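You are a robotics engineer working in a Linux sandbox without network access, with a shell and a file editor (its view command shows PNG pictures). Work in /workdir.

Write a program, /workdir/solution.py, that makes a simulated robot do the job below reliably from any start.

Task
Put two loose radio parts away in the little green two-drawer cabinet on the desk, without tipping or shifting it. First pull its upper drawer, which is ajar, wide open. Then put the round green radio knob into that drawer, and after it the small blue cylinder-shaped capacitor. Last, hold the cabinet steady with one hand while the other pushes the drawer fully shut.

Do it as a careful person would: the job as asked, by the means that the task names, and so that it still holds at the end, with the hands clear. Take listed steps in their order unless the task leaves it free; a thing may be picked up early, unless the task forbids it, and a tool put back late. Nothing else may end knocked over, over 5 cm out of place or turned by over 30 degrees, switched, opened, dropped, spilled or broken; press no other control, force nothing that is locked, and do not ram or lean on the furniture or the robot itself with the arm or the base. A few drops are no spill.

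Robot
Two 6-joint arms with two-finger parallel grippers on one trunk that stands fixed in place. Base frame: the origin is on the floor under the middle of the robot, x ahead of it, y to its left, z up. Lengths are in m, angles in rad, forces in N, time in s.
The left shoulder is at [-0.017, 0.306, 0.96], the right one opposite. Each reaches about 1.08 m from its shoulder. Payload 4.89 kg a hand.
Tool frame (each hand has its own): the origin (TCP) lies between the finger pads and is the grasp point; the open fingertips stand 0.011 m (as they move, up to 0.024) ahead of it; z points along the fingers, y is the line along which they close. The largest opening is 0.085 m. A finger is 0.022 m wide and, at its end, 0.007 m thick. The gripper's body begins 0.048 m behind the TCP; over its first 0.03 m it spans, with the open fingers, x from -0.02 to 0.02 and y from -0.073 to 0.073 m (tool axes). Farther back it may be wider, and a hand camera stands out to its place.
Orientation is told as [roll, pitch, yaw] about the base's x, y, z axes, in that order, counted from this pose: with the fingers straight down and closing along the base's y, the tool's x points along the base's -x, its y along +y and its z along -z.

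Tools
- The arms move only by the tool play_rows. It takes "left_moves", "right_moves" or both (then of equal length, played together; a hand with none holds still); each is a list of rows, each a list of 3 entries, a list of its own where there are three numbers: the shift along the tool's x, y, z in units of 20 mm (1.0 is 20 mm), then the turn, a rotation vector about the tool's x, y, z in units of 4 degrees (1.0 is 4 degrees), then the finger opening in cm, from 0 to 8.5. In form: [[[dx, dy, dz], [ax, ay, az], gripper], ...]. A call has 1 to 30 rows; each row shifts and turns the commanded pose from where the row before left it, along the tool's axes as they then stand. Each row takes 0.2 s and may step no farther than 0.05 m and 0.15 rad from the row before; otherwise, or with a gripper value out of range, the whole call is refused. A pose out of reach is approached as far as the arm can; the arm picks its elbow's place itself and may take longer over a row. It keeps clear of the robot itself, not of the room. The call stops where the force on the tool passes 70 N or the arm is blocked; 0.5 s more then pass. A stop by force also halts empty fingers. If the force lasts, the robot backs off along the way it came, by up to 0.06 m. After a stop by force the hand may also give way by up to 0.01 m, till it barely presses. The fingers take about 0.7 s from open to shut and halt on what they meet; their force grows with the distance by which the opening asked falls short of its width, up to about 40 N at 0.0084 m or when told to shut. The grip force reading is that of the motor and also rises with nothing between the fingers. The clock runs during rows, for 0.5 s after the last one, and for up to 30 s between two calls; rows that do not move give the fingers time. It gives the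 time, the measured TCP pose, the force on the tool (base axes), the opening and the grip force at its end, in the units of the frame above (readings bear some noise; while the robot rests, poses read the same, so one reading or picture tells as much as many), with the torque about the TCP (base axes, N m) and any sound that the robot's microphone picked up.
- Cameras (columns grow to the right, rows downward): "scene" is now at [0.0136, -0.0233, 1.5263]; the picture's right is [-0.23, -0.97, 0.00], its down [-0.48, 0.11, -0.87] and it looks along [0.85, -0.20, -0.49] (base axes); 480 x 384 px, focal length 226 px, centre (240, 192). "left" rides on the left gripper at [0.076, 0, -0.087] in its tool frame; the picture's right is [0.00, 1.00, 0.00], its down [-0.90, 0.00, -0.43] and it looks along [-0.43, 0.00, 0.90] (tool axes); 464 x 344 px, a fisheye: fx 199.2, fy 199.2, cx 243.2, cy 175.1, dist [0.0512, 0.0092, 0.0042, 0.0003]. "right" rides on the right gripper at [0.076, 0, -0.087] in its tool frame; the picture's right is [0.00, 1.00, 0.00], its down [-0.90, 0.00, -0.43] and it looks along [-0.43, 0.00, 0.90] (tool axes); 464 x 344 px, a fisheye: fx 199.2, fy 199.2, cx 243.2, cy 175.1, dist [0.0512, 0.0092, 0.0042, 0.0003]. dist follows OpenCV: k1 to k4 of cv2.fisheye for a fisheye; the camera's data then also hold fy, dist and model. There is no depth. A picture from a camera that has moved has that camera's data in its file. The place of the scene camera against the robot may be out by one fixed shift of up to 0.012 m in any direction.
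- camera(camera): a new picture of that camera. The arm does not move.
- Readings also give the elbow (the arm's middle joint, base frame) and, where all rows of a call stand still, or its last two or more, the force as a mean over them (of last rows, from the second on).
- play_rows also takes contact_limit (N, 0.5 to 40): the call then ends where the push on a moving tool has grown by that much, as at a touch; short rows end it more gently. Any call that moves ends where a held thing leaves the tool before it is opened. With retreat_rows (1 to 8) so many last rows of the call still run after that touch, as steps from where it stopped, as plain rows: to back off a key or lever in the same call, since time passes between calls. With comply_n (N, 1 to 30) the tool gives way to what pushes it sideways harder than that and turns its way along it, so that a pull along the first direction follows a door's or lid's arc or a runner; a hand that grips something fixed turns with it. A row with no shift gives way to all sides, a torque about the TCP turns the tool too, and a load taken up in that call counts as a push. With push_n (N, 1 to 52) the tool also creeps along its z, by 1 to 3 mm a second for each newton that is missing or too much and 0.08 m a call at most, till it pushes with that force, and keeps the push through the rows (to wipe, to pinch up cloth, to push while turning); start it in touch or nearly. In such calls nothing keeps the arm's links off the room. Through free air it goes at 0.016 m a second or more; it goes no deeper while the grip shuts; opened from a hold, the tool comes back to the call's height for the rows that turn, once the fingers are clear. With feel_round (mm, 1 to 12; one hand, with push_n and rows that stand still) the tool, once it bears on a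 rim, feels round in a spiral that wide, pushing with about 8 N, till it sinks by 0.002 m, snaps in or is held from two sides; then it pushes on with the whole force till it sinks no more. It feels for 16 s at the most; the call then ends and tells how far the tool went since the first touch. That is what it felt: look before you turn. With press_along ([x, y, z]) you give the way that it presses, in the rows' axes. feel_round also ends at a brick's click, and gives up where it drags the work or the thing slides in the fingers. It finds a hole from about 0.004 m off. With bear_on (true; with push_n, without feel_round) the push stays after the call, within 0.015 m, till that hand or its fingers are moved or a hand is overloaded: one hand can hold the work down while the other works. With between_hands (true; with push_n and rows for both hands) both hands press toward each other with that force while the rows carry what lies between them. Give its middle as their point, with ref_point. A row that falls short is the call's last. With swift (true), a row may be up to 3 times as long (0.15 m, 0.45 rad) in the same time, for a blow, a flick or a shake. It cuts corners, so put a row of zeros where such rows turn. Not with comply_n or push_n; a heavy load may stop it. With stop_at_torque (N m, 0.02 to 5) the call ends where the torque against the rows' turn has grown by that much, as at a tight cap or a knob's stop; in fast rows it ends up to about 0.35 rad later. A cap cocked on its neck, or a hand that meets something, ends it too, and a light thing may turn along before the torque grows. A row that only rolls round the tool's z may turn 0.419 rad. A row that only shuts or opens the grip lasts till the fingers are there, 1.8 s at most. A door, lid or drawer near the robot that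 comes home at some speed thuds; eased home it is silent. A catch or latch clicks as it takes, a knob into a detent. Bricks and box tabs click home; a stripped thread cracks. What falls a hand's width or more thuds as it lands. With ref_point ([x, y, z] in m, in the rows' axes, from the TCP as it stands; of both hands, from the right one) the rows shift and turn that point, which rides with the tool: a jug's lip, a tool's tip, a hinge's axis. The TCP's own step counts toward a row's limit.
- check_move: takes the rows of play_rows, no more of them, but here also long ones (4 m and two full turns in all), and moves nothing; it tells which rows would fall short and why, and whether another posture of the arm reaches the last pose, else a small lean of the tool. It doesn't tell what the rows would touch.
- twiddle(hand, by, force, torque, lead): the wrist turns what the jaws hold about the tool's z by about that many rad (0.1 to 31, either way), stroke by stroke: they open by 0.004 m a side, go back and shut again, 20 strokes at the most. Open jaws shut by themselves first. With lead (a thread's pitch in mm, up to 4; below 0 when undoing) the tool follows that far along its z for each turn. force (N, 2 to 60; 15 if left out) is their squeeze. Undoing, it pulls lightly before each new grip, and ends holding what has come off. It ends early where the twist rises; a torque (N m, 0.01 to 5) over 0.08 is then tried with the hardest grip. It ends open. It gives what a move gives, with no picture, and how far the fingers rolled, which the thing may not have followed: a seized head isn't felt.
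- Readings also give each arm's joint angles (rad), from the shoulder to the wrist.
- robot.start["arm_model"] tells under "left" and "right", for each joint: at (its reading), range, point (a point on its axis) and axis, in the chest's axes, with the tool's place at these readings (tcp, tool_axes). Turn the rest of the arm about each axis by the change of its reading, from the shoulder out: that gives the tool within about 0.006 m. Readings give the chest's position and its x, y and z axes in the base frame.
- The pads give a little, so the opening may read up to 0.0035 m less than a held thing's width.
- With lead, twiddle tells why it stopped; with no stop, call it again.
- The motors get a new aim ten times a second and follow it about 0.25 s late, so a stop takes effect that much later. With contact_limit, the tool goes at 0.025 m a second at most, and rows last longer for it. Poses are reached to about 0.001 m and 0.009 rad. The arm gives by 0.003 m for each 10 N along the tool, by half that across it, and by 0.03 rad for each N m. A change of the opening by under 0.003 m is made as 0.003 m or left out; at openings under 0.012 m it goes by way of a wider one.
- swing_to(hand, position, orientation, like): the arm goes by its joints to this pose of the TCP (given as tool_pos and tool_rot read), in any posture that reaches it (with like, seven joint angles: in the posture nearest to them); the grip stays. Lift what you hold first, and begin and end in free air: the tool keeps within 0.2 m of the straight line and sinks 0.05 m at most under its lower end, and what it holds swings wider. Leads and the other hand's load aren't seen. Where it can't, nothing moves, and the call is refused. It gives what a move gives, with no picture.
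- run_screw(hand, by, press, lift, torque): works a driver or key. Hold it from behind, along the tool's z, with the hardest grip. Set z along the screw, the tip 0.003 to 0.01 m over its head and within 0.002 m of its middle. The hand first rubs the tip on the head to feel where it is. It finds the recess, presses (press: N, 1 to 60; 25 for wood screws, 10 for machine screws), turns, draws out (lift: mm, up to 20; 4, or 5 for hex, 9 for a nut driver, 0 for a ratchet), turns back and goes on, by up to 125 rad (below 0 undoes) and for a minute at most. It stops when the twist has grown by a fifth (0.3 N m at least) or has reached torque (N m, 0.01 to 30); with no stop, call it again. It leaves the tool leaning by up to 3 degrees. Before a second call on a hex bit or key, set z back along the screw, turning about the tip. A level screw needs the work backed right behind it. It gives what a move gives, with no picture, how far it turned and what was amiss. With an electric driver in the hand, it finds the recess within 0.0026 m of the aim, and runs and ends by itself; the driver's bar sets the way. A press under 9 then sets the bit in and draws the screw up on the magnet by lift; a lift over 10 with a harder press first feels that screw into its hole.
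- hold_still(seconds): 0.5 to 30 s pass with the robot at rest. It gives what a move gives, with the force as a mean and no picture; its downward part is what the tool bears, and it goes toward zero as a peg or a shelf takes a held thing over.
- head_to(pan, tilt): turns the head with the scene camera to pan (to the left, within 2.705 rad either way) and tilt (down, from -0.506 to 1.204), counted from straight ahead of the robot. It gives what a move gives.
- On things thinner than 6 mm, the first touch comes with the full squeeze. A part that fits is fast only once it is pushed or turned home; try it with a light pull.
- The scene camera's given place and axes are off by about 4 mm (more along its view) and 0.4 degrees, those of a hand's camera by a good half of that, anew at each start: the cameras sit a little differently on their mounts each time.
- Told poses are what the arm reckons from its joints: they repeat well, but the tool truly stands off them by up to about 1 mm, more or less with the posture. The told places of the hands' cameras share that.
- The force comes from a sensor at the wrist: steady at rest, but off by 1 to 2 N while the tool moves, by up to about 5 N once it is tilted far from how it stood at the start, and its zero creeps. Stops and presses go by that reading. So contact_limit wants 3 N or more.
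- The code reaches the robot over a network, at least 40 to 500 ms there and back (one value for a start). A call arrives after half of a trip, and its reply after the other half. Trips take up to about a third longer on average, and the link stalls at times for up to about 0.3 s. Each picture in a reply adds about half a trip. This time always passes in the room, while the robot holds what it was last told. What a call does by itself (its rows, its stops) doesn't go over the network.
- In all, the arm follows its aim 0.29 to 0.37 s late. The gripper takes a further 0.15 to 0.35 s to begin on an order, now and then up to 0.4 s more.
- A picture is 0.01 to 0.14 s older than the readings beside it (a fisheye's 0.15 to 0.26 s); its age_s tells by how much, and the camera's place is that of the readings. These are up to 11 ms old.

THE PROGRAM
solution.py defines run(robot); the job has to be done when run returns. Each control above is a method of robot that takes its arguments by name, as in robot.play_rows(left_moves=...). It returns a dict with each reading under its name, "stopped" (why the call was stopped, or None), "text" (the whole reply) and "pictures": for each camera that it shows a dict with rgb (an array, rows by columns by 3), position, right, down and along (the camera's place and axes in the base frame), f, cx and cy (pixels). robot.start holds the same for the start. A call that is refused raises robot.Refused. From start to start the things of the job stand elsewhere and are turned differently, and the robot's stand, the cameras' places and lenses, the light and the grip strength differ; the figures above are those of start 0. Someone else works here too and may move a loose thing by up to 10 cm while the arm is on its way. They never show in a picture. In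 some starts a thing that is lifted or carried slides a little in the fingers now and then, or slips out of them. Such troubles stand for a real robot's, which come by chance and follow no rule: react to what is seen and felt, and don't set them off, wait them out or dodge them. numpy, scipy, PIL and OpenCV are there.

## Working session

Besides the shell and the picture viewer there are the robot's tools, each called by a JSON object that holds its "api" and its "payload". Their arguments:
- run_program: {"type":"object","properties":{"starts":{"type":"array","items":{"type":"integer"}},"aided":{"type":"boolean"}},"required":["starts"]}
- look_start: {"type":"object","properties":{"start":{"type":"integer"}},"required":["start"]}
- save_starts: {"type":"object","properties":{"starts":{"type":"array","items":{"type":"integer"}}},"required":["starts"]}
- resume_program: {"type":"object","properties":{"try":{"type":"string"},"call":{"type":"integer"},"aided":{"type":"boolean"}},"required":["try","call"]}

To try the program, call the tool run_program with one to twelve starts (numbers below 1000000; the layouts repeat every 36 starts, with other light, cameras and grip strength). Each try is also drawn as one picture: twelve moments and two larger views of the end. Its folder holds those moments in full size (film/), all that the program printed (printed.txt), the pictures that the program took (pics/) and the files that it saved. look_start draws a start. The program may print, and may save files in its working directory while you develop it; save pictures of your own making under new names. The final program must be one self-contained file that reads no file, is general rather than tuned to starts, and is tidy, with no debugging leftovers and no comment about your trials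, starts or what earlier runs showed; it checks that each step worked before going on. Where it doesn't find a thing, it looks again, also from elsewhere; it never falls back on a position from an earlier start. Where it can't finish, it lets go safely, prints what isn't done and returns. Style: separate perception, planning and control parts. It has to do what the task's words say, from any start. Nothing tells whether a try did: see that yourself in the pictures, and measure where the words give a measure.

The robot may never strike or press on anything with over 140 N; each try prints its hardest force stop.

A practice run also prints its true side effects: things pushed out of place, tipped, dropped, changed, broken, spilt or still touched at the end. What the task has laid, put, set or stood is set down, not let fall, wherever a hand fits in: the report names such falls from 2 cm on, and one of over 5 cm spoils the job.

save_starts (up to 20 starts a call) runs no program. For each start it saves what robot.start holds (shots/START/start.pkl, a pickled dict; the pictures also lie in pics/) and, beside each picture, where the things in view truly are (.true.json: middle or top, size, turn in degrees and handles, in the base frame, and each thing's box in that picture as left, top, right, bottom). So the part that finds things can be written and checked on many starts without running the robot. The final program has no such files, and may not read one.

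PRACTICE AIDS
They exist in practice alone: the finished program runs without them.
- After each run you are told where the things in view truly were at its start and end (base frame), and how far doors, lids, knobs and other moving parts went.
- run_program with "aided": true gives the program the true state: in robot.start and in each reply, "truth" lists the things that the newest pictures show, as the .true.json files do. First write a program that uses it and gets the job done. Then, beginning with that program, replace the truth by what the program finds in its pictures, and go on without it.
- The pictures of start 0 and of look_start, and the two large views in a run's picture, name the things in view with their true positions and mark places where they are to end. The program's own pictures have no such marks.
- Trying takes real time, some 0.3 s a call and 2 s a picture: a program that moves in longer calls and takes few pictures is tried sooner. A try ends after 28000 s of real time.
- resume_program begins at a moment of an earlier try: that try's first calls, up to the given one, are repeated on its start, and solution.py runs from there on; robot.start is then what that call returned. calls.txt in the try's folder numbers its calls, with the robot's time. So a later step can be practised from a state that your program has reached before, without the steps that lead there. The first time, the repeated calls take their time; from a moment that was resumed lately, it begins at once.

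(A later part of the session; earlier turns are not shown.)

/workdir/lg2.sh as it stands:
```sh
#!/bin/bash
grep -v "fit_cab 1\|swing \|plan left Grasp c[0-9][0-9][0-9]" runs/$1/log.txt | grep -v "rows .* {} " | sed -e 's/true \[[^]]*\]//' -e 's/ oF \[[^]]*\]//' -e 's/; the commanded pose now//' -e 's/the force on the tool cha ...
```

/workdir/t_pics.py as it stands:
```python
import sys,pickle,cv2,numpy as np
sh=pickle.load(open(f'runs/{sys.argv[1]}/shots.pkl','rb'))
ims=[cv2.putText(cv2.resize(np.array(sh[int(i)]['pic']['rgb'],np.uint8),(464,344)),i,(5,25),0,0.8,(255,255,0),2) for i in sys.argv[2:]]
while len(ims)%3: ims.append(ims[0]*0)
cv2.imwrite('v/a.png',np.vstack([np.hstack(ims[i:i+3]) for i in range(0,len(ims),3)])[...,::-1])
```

```bash
cd /workdir; for r in 39 44; do echo "=========== $r"; ./lg2.sh 033_start$r | awk '/FORCED DROP/{p=1} p' | grep -v "rows\|fit_cab\|confirm_cab\|plan left" | head -75; done
```

```text
=========== 39
 145.0 FORCED DROP knob
 149.9 >> set_down (real 339)
 157.9 !! set_down the knob is not in the fingers
 160.5 >> find knob (real 360)
 160.5 >> search_on knob (real 360)
 160.5 plan right Look c0.0 m6.81 [-0.283 0.003 -0.19 0.28 ]
 166.9 picture 10 right
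 166.9 put 0.67 knob [ 0.6573 -0.5001 0.8545] up err [ 2.3 -3.1 -2.5] tilt 105
 166.9 put 0.74 capacitor [ 0.7286 -0.149 0.749 ] up err [-1.4 1. -6. ] tilt 0
 166.9 >> sight knob (real 373)
 166.9 plan right Look c0.0 m6.71 [-1.281 -0.144 -0.162 0.28 ]
 171.2 picture 11 right
 171.2 put 1.00 knob [ 0.6542 -0.5012 0.8545] up err [-0.8 -4.2 -2.5] tilt 105
 171.2 fit_part 1 0.77 knob [ 0.6531 -0.4993 0.8583] [-0.9406 -0.1589 -0.3 ] err [-1.9 -2.3 1.3] tilt 105
 171.2 put 1.00 knob [ 0.6531 -0.4993 0.8583] [-0.9406 -0.1589 -0.3 ] err [-1.9 -2.3 1.3] tilt 105
 171.2 plan right Grasp c24.4 m-0.35 [0.654 0.156 0.443 0.008 0. 0.786 0.187]
 171.2 plan right DragInDrawer c0.1 m1.66 [ 0.983 0.123 -0. 1. 0.742 0.183 0. ]
 171.2 >> drag (real 398)
 200.5 >> inspect (real 447)
 200.5 picture 12 right
 200.5 fit_part 2 0.73 knob [ 0.6548 -0.4993 0.8589] [ 0.4671 0.8317 -0.3 ] err [-0.2 -2.3 1.9] tilt 105
 200.5 put 1.00 knob [ 0.6548 -0.4993 0.8589] [ 0.4671 0.8317 -0.3 ] err [-0.2 -2.3 1.9] tilt 105
 200.5 adapt right DragInDrawer c0.1 m1.85 [ 1.012 0.117 -0.009 1. 0.736 0.167 0. ]
 215.9 put 0.50 knob [ 0.6908 -0.4759 0.8589] [ 0.4671 0.8317 -0.3 ] err [36.8 22.1 1.9] tilt 105
 221.7 >> find knob (real 493)
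 221.7 >> sight knob (real 493)
 221.7 plan right Look c0.0 m6.65 [-0.31 0.003 -0.192 0.28 ]
 226.3 picture 13 right
 226.3 put 0.69 knob [ 0.6574 -0.5004 0.8545] up err [ 3.4 -2.4 -2.5] tilt 105
 226.3 put 0.73 capacitor [ 0.7286 -0.1484 0.749 ] up err [-1.4 1.6 -6. ] tilt 0
 226.3 >> sight knob (real 502)
 226.3 plan right Look c0.0 m6.59 [-1.188 -0.179 -0.148 0.28 ]
 230.4 picture 14 right
 230.4 put 1.00 knob [ 0.6539 -0.5022 0.8545] up err [-0.1 -4.2 -2.5] tilt 105
 230.4 fit_part 1 0.85 knob [ 0.6543 -0.4991 0.8584] [ 0.4097 0.8615 -0.3 ] err [ 0.3 -1.1 1.4] tilt 105
 230.4 put 1.00 knob [ 0.6543 -0.4991 0.8584] [ 0.4097 0.8615 -0.3 ] err [ 0.3 -1.1 1.4] tilt 105
 230.4 plan right Grasp c25.8 m-0.39 [0.694 0.171 0.419 0.006 0. 0.01 0.071]
 230.4 plan right DragInDrawer c0.6 m1.51 [-1.57 0.026 0.056 1. 1. 0.185 0.001]
 230.4 >> drag (real 530)
 259.3 >> inspect (real 577)
 259.3 picture 15 right
 259.3 fit_part 2 0.83 knob [ 0.6538 -0.4989 0.8594] [ 0.4912 0.8177 -0.3 ] err [-0.2 -0.9 2.4] tilt 105
 259.3 put 1.00 knob [ 0.6538 -0.4989 0.8594] [ 0.4912 0.8177 -0.3 ] err [-0.2 -0.9 2.4] tilt 105
 259.3 adapt right DragInDrawer c0.6 m1.59 [-1.597 0.031 0.055 1. 0.991 0.176 0. ]
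 274.9 put 0.50 knob [ 0.6887 -0.4758 0.8594] [ 0.4912 0.8177 -0.3 ] err [34.7 23.2 2.4] tilt 105
 280.6 >> find knob (real 622)
 280.6 >> sight knob (real 622)
 280.6 plan right Look c0.0 m6.65 [-0.305 0.001 -0.19 0.28 ]
 285.0 picture 16 right
 285.0 put 0.62 knob [ 0.6578 -0.501 0.8545] up err [ 3.8 -2. -2.5] tilt 105
 285.0 put 0.73 capacitor [ 0.7287 -0.149 0.749 ] up err [-1.3 1. -6. ] tilt 0
 285.0 >> sight knob (real 632)
 285.0 plan right Look c0.0 m6.80 [-1.294 -0.124 -0.166 0.28 ]
 289.3 picture 17 right
 289.3 put 1.00 knob [ 0.6534 -0.5024 0.8545] up err [-0.6 -3.4 -2.5] tilt 105
 289.3 fit_part 1 0.86 knob [ 0.6539 -0.4988 0.8583] [ 0.4715 0.8292 -0.3 ] err [-0.1 0.2 1.3] tilt 105
 289.3 put 1.00 knob [ 0.6539 -0.4988 0.8583] [ 0.4715 0.8292 -0.3 ] err [-0.1 0.2 1.3] tilt 105
 289.3 plan right Grasp c21.8 m-0.26 [0.673 0.163 0.408 0.008 0. 0.795 0.2 ]
 289.3 plan right DragInDrawer c0.1 m1.79 [ 0.986 0.132 -0.001 1. 0.524 0.262 0. ]
 289.3 >> drag (real 660)
 320.8 >> inspect (real 715)
 320.8 picture 18 right
 320.8 put 0.11 knob [ 0.7194 -0.4833 0.8545] up err [65.4 15.7 -2.5] tilt 105
 320.8 !! inspect the knob is no longer where it was
 320.8 !! drag the knob is no longer where it was
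 324.3 >> find knob (real 723)
 324.3 >> sight knob (real 723)
 324.3 plan right Look c0.0 m6.67 [-0.298 0. -0.19 0.28 ]
 328.8 picture 19 right
 328.8 put 0.82 knob [ 0.654 -0.4998 0.8545] up err [ 0. -0.8 -2.5] tilt 105
 328.8 put 0.74 capacitor [ 0.729 -0.1485 0.749 ] up err [-1. 1.5 -6. ] tilt 0
 328.8 >> sight knob (real 732)
 328.8 plan right Look c0.1 m6.35 [-1.316 -0.181 -0.146 0.28 ]
 333.1 picture 20 right
 333.1 put 1.00 knob [ 0.6532 -0.5022 0.8545] up err [-0.8 -3.2 -2.5] tilt 105
=========== 44
 163.0 FORCED DROP knob
 168.8 >> set_down (real 376)
 176.8 !! set_down the knob is not in the fingers
 179.7 >> find knob (real 397)
 179.7 >> search_on knob (real 397)
 179.7 plan right Look c0.5 m6.25 [ 0.05 -0.064 -0.366 0.363]
 183.8 picture 10 right
 183.8 put 0.92 capacitor [ 0.7256 -0.1476 0.749 ] up err [-4.4 2.4 -6. ] tilt 0
 183.8 >> search_on knob (real 406)
 183.8 plan right Look c0.0 m6.09 [ 0.042 0.003 -0.19 0.28 ]
 187.3 picture 11 right
 187.3 put 0.86 knob [ 0.7549 -0.2757 0.8545] up err [ 1.9 2.3 -2.5] tilt 105
 187.3 put 0.86 capacitor [ 0.7284 -0.1495 0.749 ] up err [-1.6 0.5 -6. ] tilt 0
 187.3 >> sight knob (real 414)
 187.3 plan right Look c0.0 m5.04 [-0.641 -0.077 -0.181 0.28 ]
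 191.3 picture 12 right
 191.3 put 0.98 knob [ 0.7546 -0.2778 0.8545] up err [ 1.6 0.2 -2.5] tilt 105
 191.3 put 0.57 capacitor [ 0.7234 -0.1475 0.749 ] up err [-6.6 2.5 -6. ] tilt 0
 191.3 fit_part 1 0.83 knob [ 0.7524 -0.2763 0.8586] [-0.9085 0.2909 -0.3 ] err [-0.6 1.7 1.6] tilt 105
 191.3 put 1.00 knob [ 0.7524 -0.2763 0.8586] [-0.9085 0.2909 -0.3 ] err [-0.6 1.7 1.6] tilt 105
 191.3 plan right Grasp c3.8 m0.81 [ 0.758 -0.107 0.368 0.008 0. 0.563 0.05 ]
 191.3 >> pick_up (real 435)
 214.9 >> inspect (real 472)
 214.9 picture 13 right
 214.9 fit_part 2 0.77 knob [ 0.7524 -0.2751 0.8583] [-0.8941 0.3327 -0.3 ] err [-0.6 2.9 1.3] tilt 105
 214.9 put 1.00 knob [ 0.7524 -0.2751 0.8583] [-0.8941 0.3327 -0.3 ] err [-0.6 2.9 1.3] tilt 105
 214.9 adapt right Grasp c3.6 m0.91 [ 0.74 -0.113 0.37 0.008 0. 0.57 0.053]
 230.7 plan right SetDown c0.1 m1.75 [ 2.331 -0.004 -0.029 0.138 0.001 0.267]
 230.7 plan right SetDown c3.2 m1.18 [-0.676 0.302 -0.135 0.165 0.016 0.471]
 240.4 picture 14 right
 240.4 >> set_down (real 535)
 258.9 >> sight knob (real 574)
 258.9 plan right Look c0.0 m5.67 [ 0.627 0.094 -0.174 0.28 ]
 261.6 picture 15 right
 261.6 put 1.00 knob [ 0.7492 -0.2219 0.8545] up err [ 1.2 2.1 -2.5] tilt 105
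 261.6 put 0.76 capacitor [ 0.7248 -0.1479 0.749 ] up err [-5.2 2.1 -6. ] tilt 0
 261.6 fit_part 1 0.79 knob [ 0.747 -0.2221 0.8584] [-0.6791 0.67 -0.3 ] err [-1. 1.9 1.4] tilt 105
 261.6 put 1.00 knob [ 0.747 -0.2221 0.8584] [-0.6791 0.67 -0.3 ] err [-1. 1.9 1.4] tilt 105
 261.6 >> find capacitor (real 580)
 261.6 >> sight capacitor (real 580)
 261.6 plan right Look c0.2 m5.18 [ 0.158 -0. -0.176 0.336]
 265.3 picture 16 right
 265.3 put 0.95 capacitor [ 0.7249 -0.1483 0.749 ] up err [-5.1 1.7 -6. ] tilt 0
 265.3 fit_part 1 0.68 capacitor [ 0.7292 -0.1484 0.7516] up err [-0.8 1.6 -3.4] tilt 0
 265.3 put 1.00 capacitor [ 0.7292 -0.1484 0.7516] up err [-0.8 1.6 -3.4] tilt 0
 265.3 plan right Grasp c0.2 m2.26 [-1.563 0. -0.296 -0. 0. 0.912 0.072]
 265.3 plan right SetDown c0.1 m1.78 [-2.343 -0.041 -0.265 0.123 -0.007 0.753]
 265.3 >> pick_up (real 591)
 283.7 >> inspect (real 621)
 283.7 picture 17 right
 283.7 put 1.00 capacitor [ 0.6441 -0.1404 0.749 ] up err [-3.9 -0.4 -6. ] tilt 0
 283.7 !! inspect the capacitor is no longer where it was
 283.7 !! pick_up the capacitor is no longer where it was
 289.3 >> find capacitor (real 632)
 289.3 >> sight capacitor (real 632)
 289.3 plan right Look c0.2 m3.95 [ 0.215 0. -0.173 0.336]
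 294.8 picture 18 right
 294.8 put 0.91 capacitor [ 0.643 -0.1399 0.749 ] up err [-5. 0.1 -6. ] tilt 0
 294.8 fit_part 1 0.68 capacitor [ 0.6476 -0.139 0.755 ] up err [-0.4 1. 0. ] tilt 0
 294.8 put 1.00 capacitor [ 0.6476 -0.139 0.755 ] up err [-0.4 1. 0. ] tilt 0
 294.8 plan right Grasp c0.0 m2.98 [ 0.055 -0. 0.002 -0. 0. 0.996 0.074]
 294.8 plan right SetDown c0.2 m1.74 [0.803 0.092 0.094 0.127 0.001 0.555]
 294.8 >> pick_up (real 646)
 310.4 >> inspect (real 672)
 310.4 picture 19 right
 310.4 fit_part 2 0.78 capacitor [ 0.648 -0.139 0.7542] up err [-0. 1. -0.8] tilt 0
 310.4 put 1.00 capacitor [ 0.648 -0.139 0.7542] up err [-0. 1. -0.8] tilt 0
 310.4 adapt right Grasp c0.0 m3.07 [ 0.093 -0. -0.009 0. 0. 0.997 0.07 ]
 328.1 plan right SetDown c0.2 m1.76 [-2.336 -0.05 -0.134 0.128 -0.003 0.373]
 332.8 picture 20 right
 332.8 FORCED DROP capacitor
 338.4 >> set_down (real 734)
 346.6 !! set_down the capacitor is not in the fingers
 349.3 >> find capacitor (real 756)
 349.3 >> search_on capacitor (real 756)
```

```bash
cd /workdir; ./lg2.sh 033_start57 | awk '/FORCED DROP/{p=1} p' | grep -v "fit_cab\|confirm_cab\|plan left" | head -130
```

```text
 138.0 FORCED DROP knob
 142.7 >> set_down (real 305)
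 142.7 rows right 30 cl6.0} [0.7964, -0.2192, 0.8919] F [0.1, -0.5, 0.3] w 0.0 
 149.4 rows right 1 cl6.0} [0.7963, -0.2192, 0.892] F [0.37, -0.14, 0.42] w 0.0 
 150.2 !! set_down the knob is not in the fingers
 152.9 >> find knob (real 324)
 152.9 >> search_on knob (real 324)
 152.9 plan right Look c1.1 m6.14 [-0.064 -0. -0.529 0.387]
 156.7 picture 10 right
 156.7 put 0.93 capacitor [ 0.7275 -0.1502 0.749 ] up err [-2.5 -0.2 -6. ] tilt 0
 156.7 >> search_on knob (real 332)
 156.7 plan right Look c0.0 m5.12 [ 0.146 -0.027 -0.19 0.28 ]
 159.6 picture 11 right
 159.6 put 0.71 knob [ 0.7735 -0.185 0.8545] up err [ 0.5 2. -2.5] tilt 105
 159.6 put 0.76 capacitor [ 0.726 -0.1522 0.749 ] up err [-4. -2.2 -6. ] tilt 0
 159.6 >> sight knob (real 338)
 159.6 plan right Look c0.0 m4.71 [ 0.556 0.087 -0.177 0.28 ]
 162.5 picture 12 right
 162.5 put 1.00 knob [ 0.7741 -0.186 0.8545] up err [ 1.1 1. -2.5] tilt 105
 162.5 put 0.88 capacitor [ 0.7274 -0.1516 0.749 ] up err [-2.6 -1.6 -6. ] tilt 0
 162.5 fit_part 1 0.78 knob [ 0.7715 -0.1866 0.8585] [-0.6435 0.7042 -0.3 ] err [-1.5 0.4 1.5] tilt 105
 162.5 put 1.00 knob [ 0.7715 -0.1866 0.8585] [-0.6435 0.7042 -0.3 ] err [-1.5 0.4 1.5] tilt 105
 162.5 plan right Grasp c2.6 m0.89 [ 2.271 0.045 -0.234 -0.006 0. 0.033 0.135]
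 162.5 >> pick_up (real 353)
 176.6 rows right 3 cl6.0} [0.7785, -0.1934, 1.0139] F [0.13, -0.28, -0.59] w 0.04 
 177.9 rows right 7 cl6.0} [0.778, -0.1933, 0.9298] F [0.03, -0.15, -0.23] w 0.04 
 182.4 >> inspect (real 387)
 182.4 picture 13 right
 182.4 fit_part 2 0.88 knob [ 0.773 -0.1868 0.8583] [-0.7043 0.6434 -0.3 ] err [-0. 0.2 1.3] tilt 105
 182.4 put 1.00 knob [ 0.773 -0.1868 0.8583] [-0.7043 0.6434 -0.3 ] err [-0. 0.2 1.3] tilt 105
 182.4 adapt right Grasp c2.5 m0.89 [ 2.259 0.038 -0.217 -0.005 0. 0.034 0.132]
 182.4 rows right 3 cl6.0} [0.7785, -0.1932, 0.914] F [-0.21, -0.44, 0.03] w 0.04 
 184.8 rows right 14 cl6.0} [0.7784, -0.1932, 0.8792] F [-0.33, -0.29, -0.05] w 0.04 
 196.7 plan right SetDown c0.2 m1.57 [ 2.351 0.103 0.042 0.132 -0.007 0.219]
 196.7 plan right SetDown c3.8 m0.97 [-0.739 -0.111 0.356 0.111 0.006 0.292]
 204.1 picture 14 right
 204.1 >> set_down (real 438)
 204.1 rows right 29 cl6.0} [0.7784, -0.2198, 0.8923] F [-0.12, -0.64, 0.7] w 0.026 
 210.8 rows right 30 cl3.5} [0.7781, -0.2196, 0.8825] F [0.1, 0.0, 1.5] w 0.026 stopped in row 18 (right hand): TOUCH 
 222.2 >> sight knob (real 475)
 222.2 plan right Look c0.0 m5.00 [-0.194 -0.036 -0.176 0.28 ]
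 226.2 picture 15 right
 226.2 put 0.97 knob [ 0.77 -0.2343 0.8545] up err [-0. -1.3 -2.5] tilt 105
 226.2 put 0.48 capacitor [ 0.726 -0.1525 0.749 ] up err [-4. -2.5 -6. ] tilt 0
 226.2 fit_part 1 0.60 knob [ 0.7699 -0.2353 0.8583] [-0.0169 -0.9538 -0.3 ] err [-0.1 -2.3 1.3] tilt 105
 226.2 put 1.00 knob [ 0.7699 -0.2353 0.8583] [-0.0169 -0.9538 -0.3 ] err [-0.1 -2.3 1.3] tilt 105
 226.2 >> find capacitor (real 483)
 226.2 >> sight capacitor (real 483)
 226.2 plan right Look c0.2 m5.53 [ 0.063 -0.001 -0.177 0.336]
 229.2 picture 16 right
 229.2 put 0.79 capacitor [ 0.728 -0.15 0.749] up err [-2. -0. -6.] tilt 0
 229.2 fit_part 1 0.59 capacitor [ 0.7335 -0.1489 0.749 ] up err [ 3.5 1.1 -6. ] tilt 0
 229.2 put 1.00 capacitor [ 0.7335 -0.1489 0.749 ] up err [ 3.5 1.1 -6. ] tilt 0
 229.2 plan right Grasp c0.5 m2.19 [ 0.135 -0. -0.568 0. 0. 0.529 0.194]
 229.2 plan right SetDown c0.5 m1.71 [ 0.744 -0.032 -0.233 0.149 0.004 0.231]
 229.2 >> pick_up (real 493)
 235.5 rows right 4 cl6.0} [0.6693, -0.1575, 0.9567] F [1.52, -0.09, 0.32] w 0.0544 
 238.1 rows right 10 cl6.0} [0.7121, -0.1518, 0.8186] F [1.42, 0.1, -0.42] w 0.0544 
 244.9 >> inspect (real 516)
 244.9 picture 17 right
 244.9 fit_part 2 0.78 capacitor [ 0.7312 -0.1496 0.7534] up err [ 1.2 0.4 -1.6] tilt 0
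 244.9 put 1.00 capacitor [ 0.7312 -0.1496 0.7534] up err [ 1.2 0.4 -1.6] tilt 0
 244.9 adapt right Grasp c0.5 m2.26 [ 0.132 -0. -0.551 -0. -0. 0.526 0.191]
 244.9 rows right 3 cl6.0} [0.7141, -0.1519, 0.8096] F [1.55, 0.13, 0.16] w 0.0544 
 247.1 rows right 14 cl6.0} [0.725, -0.1502, 0.7766] F [1.47, 0.06, 0.0] w 0.0544 
 260.5 plan right SetDown c0.4 m1.78 [ 0.775 0.011 -0.246 0.146 0.006 0.062]
 268.0 picture 18 right
 268.0 FORCED DROP capacitor
 272.8 >> set_down (real 576)
 272.8 rows right 3 cl6.0} [0.7805, -0.1922, 0.9962] F [0.57, -0.13, -0.19] w 0.0 
 274.1 rows right 27 cl6.0} [0.7809, -0.1896, 0.8965] F [-0.19, 0.07, 0.04] w 0.0 
 280.1 !! set_down the capacitor is not in the fingers
 282.6 >> find capacitor (real 595)
 282.6 >> search_on capacitor (real 595)
 282.6 plan right Look c0.5 m4.77 [ 0.125 -0.132 -0.364 0.369]
 288.6 picture 19 right
 288.6 put 0.96 capacitor [ 0.8206 -0.2341 0.86 ] up err [13.6 -2.1 -1. ] tilt 180
 288.6 >> sight capacitor (real 606)
 288.6 plan right Look c0.0 m4.09 [ 0.069 -0.001 -0.19 0.28 ]
 291.9 picture 20 right
 291.9 put 1.00 capacitor [ 0.8113 -0.2309 0.86 ] up err [ 4.3 1.1 -1. ] tilt 180
 291.9 fit_part 1 0.72 capacitor [ 0.8094 -0.2299 0.855 ] [-0.9997 -0.0228 0. ] err [ 2.4 2.1 -6. ] tilt 180
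 291.9 put 1.00 capacitor [ 0.8094 -0.2299 0.855 ] [-0.9997 -0.0228 0. ] err [ 2.4 2.1 -6. ] tilt 180
 291.9 plan right Grasp c29.6 m0.05 [2.369 0.055 0.433 0.003 0. 0.951 0.175]
 291.9 plan right DragInDrawer c1.3 m0.81 [-1.342 0.221 -0.222 0.945 0.527 0.1 0. ]
 291.9 >> drag (real 632)
 315.6 rows right 5 cl6.0} [0.8012, -0.2238, 0.9718] F [0.24, 0.24, -0.14] w 0.0 knob [0.77, -0.233, 0.857]
 318.5 rows right 5 cl6.0} [0.8062, -0.228, 0.9305] F [0.52, -0.08, 0.41] w 0.0 knob [0.77, -0.233, 0.857]
 321.2 rows right 3 cl6.0} [0.806, -0.2293, 0.9305] F [0.17, -0.23, 0.27] w 0.0 knob [0.77, -0.233, 0.857]
 322.5 >> inspect (real 682)
 322.5 picture 21 right
 322.5 fit_part 2 0.76 capacitor [ 0.8054 -0.2291 0.8668] [-0.6505 0.7595 0. ] err [-1.6 2.9 5.8] tilt 180
 322.5 put 1.00 capacitor [ 0.8054 -0.2291 0.8668] [-0.6505 0.7595 0. ] err [-1.6 2.9 5.8] tilt 180
 322.5 adapt right DragInDrawer c0.4 m1.76 [-1.467 0.221 -0.191 0.957 0.525 0.085 0. ]
 322.5 rows right 4 cl6.0} [0.805, -0.233, 0.9152] F [0.35, -0.39, 0.27] w 0.0 knob [0.77, -0.233, 0.857]
 325.3 rows right 26 cl3.5} [0.8052, -0.2339, 0.9011] F [0.3, -0.4, 1.4] w 0.0 stopped in row 18 (right hand): TOUCH knob [0.77, -0.233, 0.857]
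 329.4 rows right 30 cl25} [0.7826, -0.2069, 0.9016] F [1.0, 0.0, -0.3] w 0.0 knob [0.77, -0.233, 0.857]
 336.1 put 0.50 capacitor [ 0.7821 -0.2005 0.8668] [-0.6505 0.7595 0. ] err [-9.9 16.5 11.8] tilt 90
 341.5 >> find capacitor (real 724)
 341.5 >> sight capacitor (real 724)
 341.5 plan right Look c0.0 m5.08 [ 0.147 -0.012 -0.189 0.28 ]
 346.4 picture 22 right
 346.4 put 1.00 capacitor [ 0.7907 -0.2154 0.86 ] up err [-1.3 1.6 5. ] tilt 90
 346.4 fit_part 1 0.61 capacitor [ 0.79 -0.2157 0.8623] [ 0.7181 -0.6959 0. ] err [-2. 1.3 7.3] tilt 90
 346.4 put 1.00 capacitor [ 0.79 -0.2157 0.8623] [ 0.7181 -0.6959 0. ] err [-2. 1.3 7.3] tilt 90
 346.4 plan right Grasp c23.4 m0.23 [-1.469 0.14 0.284 -0.008 0. 0.998 0.05 ]
 346.4 plan right DragInDrawer c0.0 m2.83 [ 1.047 0. -0.025 1. 0.763 0.303 0. ]
 346.4 >> drag (real 755)
 371.0 rows right 5 cl6.0} [0.7871, -0.197, 0.9761] F [0.43, -0.31, 0.33] w 0.0 knob [0.77, -0.233, 0.857]
 373.9 rows right 5 cl6.0} [0.7879, -0.2001, 0.9369] F [0.09, 0.05, 0.1] w 0.0 knob [0.77, -0.233, 0.857]
 376.6 rows right 3 cl6.0} [0.7886, -0.201, 0.9352] F [-0.01, -0.33, -0.16] w 0.0 knob [0.77, -0.233, 0.857]
 377.9 >> inspect (real 805)
 377.9 picture 23 right
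 377.9 fit_part 2 0.72 capacitor [ 0.7915 -0.2159 0.8577] [ 0.6356 -0.772 0. ] err [-0.5 1.1 2.7] tilt 90
 377.9 put 1.00 capacitor [ 0.7915 -0.2159 0.8577] [ 0.6356 -0.772 0. ] err [-0.5 1.1 2.7] tilt 90
 377.9 adapt right DragInDrawer c0.0 m2.48 [ 0.942 0. -0.063 1. 0.758 0.292 0. ]
 377.9 rows right 4 cl6.0} [0.7905, -0.2036, 0.9042] F [-0.28, -0.45, 0.24] w 0.0 knob [0.77, -0.233, 0.857]
 381.5 rows right 26 cl3.5} [0.7915, -0.2051, 0.888] F [0.2, 0.1, 0.9] w 0.0 stopped in row 19 (right hand): TOUCH knob [0.77, -0.233, 0.857]
 385.9 rows right 30 cl25} [0.785, -0.1899, 0.8879] F [1.0, -0.8, 2.0] w 0.0 knob [0.77, -0.233, 0.857]
 392.6 put 0.50 capacitor [ 0.7865 -0.2003 0.8577] [ 0.6356 -0.772 0. ] err [0.5 5.7 2.7] tilt 90
 398.2 >> find capacitor (real 853)
 398.2 >> sight capacitor (real 853)
 398.2 plan right Look c0.0 m4.95 [ 0.163 -0.003 -0.191 0.28 ]
 401.7 picture 24 right
 401.7 put 1.00 capacitor [ 0.7854 -0.2055 0.86 ] up err [-0.6 0.5 5. ] tilt 90
 401.7 fit_part 1 0.67 capacitor [ 0.7839 -0.2052 0.8618] [ 0.6402 -0.7682 0. ] err [-2.1 0.8 6.8] tilt 90
 401.7 put 1.00 capacitor [ 0.7839 -0.2052 0.8618] [ 0.6402 -0.7682 0. ] err [-2.1 0.8 6.8] tilt 90
 401.7 plan right Grasp c4.4 m0.70 [-1.056 0.004 0.17 -0.008 0. 0.978 0.051]
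 401.7 >> pick_up (real 878)
 423.6 rows right 6 cl6.0} [0.785, -0.207, 0.933] F [-0.16, -0.62, 0.24] w 0.03 
```

```bash
cd /workdir; ./lg2.sh 033_start44 | awk '/FORCED DROP/{p=1} p' | grep -v "fit_cab\|confirm_cab\|plan left\|put 0\|picture\|Look" | sed -n '1,32p;52,100p'; grep "rows" runs/033_start44/log.txt | awk '$1>160 && $1<262' | cut -c1-200 | sed -e 's/ oF \[[^]]*\]//' -e 's/   */ /g'
```

```text
 163.0 FORCED DROP knob
 168.8 >> set_down (real 376)
 168.8 rows right 30 cl6.0} [0.7533, -0.2654, 0.8948] F [0.0, 0.0, 0.4] w 0.0 
 175.7 rows right 1 cl6.0} [0.7533, -0.2654, 0.8949] F [0.1, -0.04, 0.43] w 0.0 
 176.8 !! set_down the knob is not in the fingers
 179.7 >> find knob (real 397)
 179.7 >> search_on knob (real 397)
 183.8 >> search_on knob (real 406)
 187.3 >> sight knob (real 414)
 191.3 fit_part 1 0.83 knob [ 0.7524 -0.2763 0.8586] [-0.9085 0.2909 -0.3 ] err [-0.6 1.7 1.6] tilt 105
 191.3 put 1.00 knob [ 0.7524 -0.2763 0.8586] [-0.9085 0.2909 -0.3 ] err [-0.6 1.7 1.6] tilt 105
 191.3 plan right Grasp c3.8 m0.81 [ 0.758 -0.107 0.368 0.008 0. 0.563 0.05 ]
 191.3 >> pick_up (real 435)
 209.4 rows right 6 cl6.0} [0.7661, -0.2576, 0.9303] F [-0.09, 0.11, 0.64] w 0.0401 
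 213.4 rows right 3 cl6.0} [0.766, -0.2576, 0.929] F [-0.07, -0.1, 0.79] w 0.0401 
 214.9 >> inspect (real 472)
 214.9 fit_part 2 0.77 knob [ 0.7524 -0.2751 0.8583] [-0.8941 0.3327 -0.3 ] err [-0.6 2.9 1.3] tilt 105
 214.9 put 1.00 knob [ 0.7524 -0.2751 0.8583] [-0.8941 0.3327 -0.3 ] err [-0.6 2.9 1.3] tilt 105
 214.9 adapt right Grasp c3.6 m0.91 [ 0.74 -0.113 0.37 0.008 0. 0.57 0.053]
 214.9 rows right 3 cl6.0} [0.765, -0.2596, 0.9152] F [0.11, -0.05, 0.56] w 0.0401 
 217.9 rows right 14 cl6.0} [0.7606, -0.2666, 0.8811] F [-0.16, 0.21, 0.71] w 0.0401 
 230.7 plan right SetDown c0.1 m1.75 [ 2.331 -0.004 -0.029 0.138 0.001 0.267]
 230.7 plan right SetDown c3.2 m1.18 [-0.676 0.302 -0.135 0.165 0.016 0.471]
 240.4 >> set_down (real 535)
 240.4 rows right 29 cl6.0} [0.758, -0.2253, 0.895] F [0.83, 1.67, -0.13] w 0.0177 
 247.7 rows right 30 cl3.5} [0.7579, -0.2251, 0.8896] F [0.7, 2.0, 1.0] w 0.0177 stopped in row 11 (right hand): TOUCH 
 258.9 >> sight knob (real 574)
 261.6 put 1.00 knob [ 0.7492 -0.2219 0.8545] up err [ 1.2 2.1 -2.5] tilt 105
 261.6 fit_part 1 0.79 knob [ 0.747 -0.2221 0.8584] [-0.6791 0.67 -0.3 ] err [-1. 1.9 1.4] tilt 105
 261.6 put 1.00 knob [ 0.747 -0.2221 0.8584] [-0.6791 0.67 -0.3 ] err [-1. 1.9 1.4] tilt 105
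 261.6 >> find capacitor (real 580)
 261.6 >> sight capacitor (real 580)
 308.1 rows right 4 cl6.0} [0.6482, -0.139, 0.8252] F [-0.19, 0.48, 0.65] w 0.054 
 310.4 >> inspect (real 672)
 310.4 fit_part 2 0.78 capacitor [ 0.648 -0.139 0.7542] up err [-0. 1. -0.8] tilt 0
 310.4 put 1.00 capacitor [ 0.648 -0.139 0.7542] up err [-0. 1. -0.8] tilt 0
 310.4 adapt right Grasp c0.0 m3.07 [ 0.093 -0. -0.009 0. 0. 0.997 0.07 ]
 310.4 rows right 3 cl6.0} [0.6476, -0.1391, 0.8103] F [-0.11, 0.3, 0.65] w 0.054 
 313.4 rows right 14 cl6.0} [0.6483, -0.139, 0.7741] F [-0.22, 0.32, 0.37] w 0.054 
 328.1 plan right SetDown c0.2 m1.76 [-2.336 -0.05 -0.134 0.128 -0.003 0.373]
 332.8 FORCED DROP capacitor
 338.4 >> set_down (real 734)
 338.4 rows right 3 cl6.0} [0.767, -0.2483, 0.996] F [-0.72, 0.0, 0.2] w 0.0 
 339.9 rows right 29 cl6.0} [0.7687, -0.2547, 0.8937] F [-0.55, -0.09, 0.35] w 0.0 
 346.6 !! set_down the capacitor is not in the fingers
 349.3 >> find capacitor (real 756)
 349.3 >> search_on capacitor (real 756)
 353.2 >> search_on capacitor (real 764)
 356.9 >> sight capacitor (real 771)
 365.5 put 1.00 capacitor [ 0.7913 -0.3103 0.86 ] up err [-0.7 0.7 5. ] tilt 90
 365.5 fit_part 1 0.62 capacitor [ 0.7899 -0.3133 0.8553] [-0.1684 -0.9857 0. ] err [-2.1 -2.3 0.3] tilt 90
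 365.5 put 1.00 capacitor [ 0.7899 -0.3133 0.8553] [-0.1684 -0.9857 0. ] err [-2.1 -2.3 0.3] tilt 90
 365.5 plan right Grasp c87.5 m-2.51 [-1.634 0.007 -0.199 -0.008 0. 0.113 0.088]
 365.5 plan right DragInDrawer c8.6 m0.37 [ 1.627 -0.243 0.579 0.4 0.884 1. 0.004]
 365.5 >> drag (real 809)
 395.0 rows right 6 cl6.0} [0.7602, -0.2371, 0.9712] F [-2.02, -1.52, 0.73] w 0.0 knob [0.748, -0.224, 0.857]
 398.7 rows right 5 cl6.0} [0.7747, -0.2711, 0.9314] F [-1.99, -1.73, 0.72] w 0.0 knob [0.748, -0.224, 0.857]
 402.2 >> inspect (real 870)
 402.2 fit_part 2 0.65 capacitor [ 0.7907 -0.3103 0.8562] [ 0.0707 -0.9975 0. ] err [-1.3 0.7 1.2] tilt 90
 402.2 put 1.00 capacitor [ 0.7907 -0.3103 0.8562] [ 0.0707 -0.9975 0. ] err [-1.3 0.7 1.2] tilt 90
 402.2 adapt right DragInDrawer c7.1 m0.57 [ 1.589 -0.268 0.548 0.405 0.888 0.982 0.004]
 402.2 rows right 4 cl6.0} [0.7839, -0.2929, 0.9042] F [-2.01, -1.5, 0.92] w 0.0 knob [0.748, -0.224, 0.857]
 406.3 rows right 30 cl3.5} [0.7894, -0.3059, 0.889] F [-2.1, -1.7, 1.4] w 0.0 stopped in row 24 (right hand): TOUCH knob [0.748, -0.224, 0.857]
 411.9 rows right 30 cl25} [0.7797, -0.2772, 0.8889] F [-0.3, -5.6, 4.6] w 0.0 knob [0.748, -0.224, 0.857]
 425.4 >> find capacitor (real 926)
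 425.4 >> sight capacitor (real 926)
 430.7 put 1.00 capacitor [ 0.7807 -0.2816 0.86 ] up err [-2.3 0.4 5. ] tilt 90
 430.7 fit_part 1 0.66 capacitor [ 0.7819 -0.2816 0.8574] [-0.0435 -0.9991 0. ] err [-1.1 0.4 2.4] tilt 90
 430.7 put 1.00 capacitor [ 0.7819 -0.2816 0.8574] [-0.0435 -0.9991 0. ] err [-1.1 0.4 2.4] tilt 90
 430.7 plan right Grasp c13.4 m0.43 [ 2.124 -0.033 0.409 0.003 0. 1. 0.084]
 430.7 plan right SetDown c1.0 m1.68 [ 0.819 -0.005 0.179 0.13 -0.008 0.265]
 430.7 >> pick_up (real 955)
 455.7 rows right 5 cl6.0} [0.7575, -0.248, 0.9572] F [-1.72, -1.42, 0.62] w 0.0296 
 458.6 rows right 4 cl6.0} [0.7655, -0.2582, 0.925] F [-1.7, -1.42, 0.9] w 0.0296 
 461.3 >> inspect (real 1004)
 461.3 fit_part 2 0.80 capacitor [ 0.7815 -0.2804 0.8593] [ 0.0863 -0.9963 0. ] err [-1.5 1.6 4.3] tilt 90
 461.3 put 1.00 capacitor [ 0.7815 -0.2804 0.8593] [ 0.0863 -0.9963 0. ] err [-1.5 1.6 4.3] tilt 90
 461.3 adapt right Grasp c9.5 m0.55 [ 2.141 -0.025 0.411 0.003 0. 0.996 0.083]
 461.3 !! inspect the capacitor has to be taken another way
 461.3 !! pick_up the capacitor has to be taken another way
 465.5 >> find capacitor (real 1012)
 160.7 rows right 7 {} [0.7717, -0.2332, 1.0009] F [0.23, 0.04, 0.82] w 0.0199 
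 163.0 rows right 5 {} [0.7717, -0.2332, 1.0007] F [0.16, 0.2, 0.53] w 0.0456 thud
 166.1 rows right 5 {} [0.7717, -0.2332, 1.0007] F [0.12, 0.23, 0.53] w 0.0 
 168.8 rows right 30 {'contact_limit': 6.0} [0.7533, -0.2654, 0.8948] F [0.0, 0.0, 0.4] w 0.0 
 175.7 rows right 1 {'contact_limit': 6.0} [0.7533, -0.2654, 0.8949] F [0.1, -0.04, 0.43] w 0.0 
 176.8 rows right 10 {} [0.7708, -0.233, 1.0004] F [-0.1, -0.2, 0.2] w 0.0 
 179.7 rows right 15 {} [0.6527, -0.25, 0.9877] F [-1.28, -0.68, 0.04] w 0.0851 
 183.8 rows right 9 {} [0.7411, -0.2606, 1.0434] F [-0.77, -0.12, -0.12] w 0.0851 
 187.3 rows right 12 {} [0.7433, -0.2496, 1.0371] F [-0.78, -0.45, 0.46] w 0.0851 
 191.3 rows right 19 {} [0.7664, -0.2581, 0.9975] F [-0.36, -0.16, 0.79] w 0.0401 
 209.4 rows right 6 {'contact_limit': 6.0} [0.7661, -0.2576, 0.9303] F [-0.09, 0.11, 0.64] w 0.0401 
 213.4 rows right 3 {'contact_limit': 6.0} [0.766, -0.2576, 0.929] F [-0.07, -0.1, 0.79] w 0.0401 
 214.9 rows right 3 {'contact_limit': 6.0} [0.765, -0.2596, 0.9152] F [0.11, -0.05, 0.56] w 0.0401 
 217.9 rows right 14 {'contact_limit': 6.0} [0.7606, -0.2666, 0.8811] F [-0.16, 0.21, 0.71] w 0.0401 
 221.6 rows right 8 {} [0.7604, -0.2667, 0.8813] F [-0.09, 0.03, 1.13] w 0.0177 
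 224.7 rows right 3 {} [0.7647, -0.2592, 0.9145] F [0.0, 0.1, 0.2] w 0.0177 
 226.2 rows right 2 {} [0.7655, -0.2575, 0.9287] F [0.1, -0.6, 0.5] w 0.0177 
 227.5 rows right 1 {} [0.7668, -0.2582, 0.9307] F [-0.3, 0.0, 0.0] w 0.0177 
 228.6 rows right 6 {} [0.7661, -0.2579, 0.9969] F [-0.4, -0.7, 0.8] w 0.0177 
 230.7 rows right 11 {} [0.7659, -0.2407, 1.0006] F [0.89, 1.79, -0.3] w 0.0177 
 240.4 rows right 29 {'contact_limit': 6.0} [0.758, -0.2253, 0.895] F [0.83, 1.67, -0.13] w 0.0177 
 247.7 rows right 30 {'contact_limit': 3.5} [0.7579, -0.2251, 0.8896] F [0.7, 2.0, 1.0] w 0.0177 stopped in row 11 (right hand): the force on the tool changed by as much as w
 250.6 rows right 5 {} [0.7579, -0.2251, 0.8897] F [0.67, 2.09, 0.56] w 0.0177 
 252.5 rows right 6 {} [0.7579, -0.2251, 0.8897] F [0.65, 2.12, 0.2] w 0.0279 
 255.1 rows right 1 {} [0.7577, -0.2253, 0.8947] F [0.7, 2.0, -0.4] w 0.0279 
 256.2 rows right 9 {} [0.766, -0.2409, 1.0011] F [1.0, 2.0, 0.0] w 0.0279 
 258.9 rows right 8 {} [0.7445, -0.2469, 1.0473] F [-0.25, 1.02, -0.3] w 0.0847 
 261.6 rows right 10 {} [0.6787, -0.1554, 0.9824] F [-0.53, -0.23, 0.02] w 0.0847 
```

```bash
cd /workdir; grep "rows" runs/033_start39/log.txt | awk '$1>195 && $1<282' | sed -e 's/ oF \[[^]]*\]//' -e 's/   */ /g' -e 's/ J \[[^]]*\]//' | cut -c1-210; python t_pics.py 033_start39 11 12 15 18 19 20
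```

```text
 197.6 rows right 5 {'contact_limit': 6.0} [0.6655, -0.4837, 0.9387] F [0.2, -1.03, 0.49] w 0.0 knob [0.655, -0.497, 0.857]
 200.5 rows right 4 {'contact_limit': 6.0} [0.6599, -0.4875, 0.9119] F [0.41, -1.82, 0.27] w 0.0 knob [0.655, -0.497, 0.857]
 203.9 rows right 26 {'contact_limit': 3.5} [0.6574, -0.4878, 0.8936] F [0.7, -0.8, 0.6] w 0.0 stopped in row 22 (right hand): the force on the tool changed by as much as was asked; the commanded pose now knob 
 208.9 rows right 30 {'contact_limit': 25} [0.6919, -0.466, 0.8939] F [-0.1, -1.7, -0.2] w 0.0 knob [0.654, -0.498, 0.857]
 215.9 rows right 2 {} [0.6927, -0.4662, 0.9118] F [0.6, -0.7, 0.2] w 0.0 knob [0.654, -0.498, 0.857]
 217.1 rows right 3 {} [0.6928, -0.4663, 0.9397] F [-0.5, -1.2, 0.3] w 0.0 knob [0.654, -0.498, 0.857]
 218.5 rows right 4 {} [0.6931, -0.467, 0.9802] F [0.9, -1.0, -0.1] w 0.0 knob [0.654, -0.498, 0.857]
 220.1 rows right 4 {} [0.6943, -0.4682, 1.0252] F [0.7, -1.1, -0.4] w 0.0 knob [0.654, -0.498, 0.857]
 221.7 rows right 18 {} [0.6657, -0.4677, 1.042] F [0.19, -0.67, -0.5] w 0.0848 
 226.3 rows right 14 {} [0.6805, -0.4713, 1.0356] F [0.01, -1.21, 0.87] w 0.0848 
 230.4 rows right 10 {} [0.6946, -0.4686, 1.0242] F [-0.01, -1.42, 0.0] w 0.0 knob [0.654, -0.498, 0.857]
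 253.4 rows right 5 {'contact_limit': 6.0} [0.6824, -0.4756, 0.9797] F [0.77, -2.06, -0.21] w 0.0 knob [0.654, -0.498, 0.857]
 256.4 rows right 5 {'contact_limit': 6.0} [0.6715, -0.4829, 0.9396] F [0.57, -1.44, -0.25] w 0.0 knob [0.654, -0.498, 0.857]
 259.3 rows right 4 {'contact_limit': 6.0} [0.6631, -0.4881, 0.9127] F [0.45, -1.34, 0.1] w 0.0 knob [0.654, -0.498, 0.857]
 262.9 rows right 26 {'contact_limit': 3.5} [0.66, -0.4886, 0.8932] F [0.0, -1.3, 1.4] w 0.0 stopped in row 22 (right hand): the force on the tool changed by as much as was asked; the commanded pose now knob [0
 268.1 rows right 30 {'contact_limit': 25} [0.695, -0.4675, 0.8922] F [0.2, -1.0, -0.8] w 0.0 knob [0.654, -0.499, 0.857]
 274.9 rows right 2 {} [0.6951, -0.4667, 0.9122] F [0.2, -1.0, -0.6] w 0.0 knob [0.654, -0.499, 0.857]
 276.1 rows right 3 {} [0.6944, -0.4667, 0.9407] F [-0.3, -1.6, 0.0] w 0.0 knob [0.654, -0.499, 0.857]
 277.4 rows right 4 {} [0.6942, -0.4673, 0.9803] F [0.6, -0.5, -0.6] w 0.0 knob [0.654, -0.499, 0.857]
 279.1 rows right 4 {} [0.694, -0.4682, 1.0253] F [0.7, -1.2, -0.2] w 0.0 knob [0.654, -0.499, 0.857]
 280.6 rows right 17 {} [0.664, -0.468, 1.0425] F [0.52, -0.73, -0.61] w 0.0852 
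```

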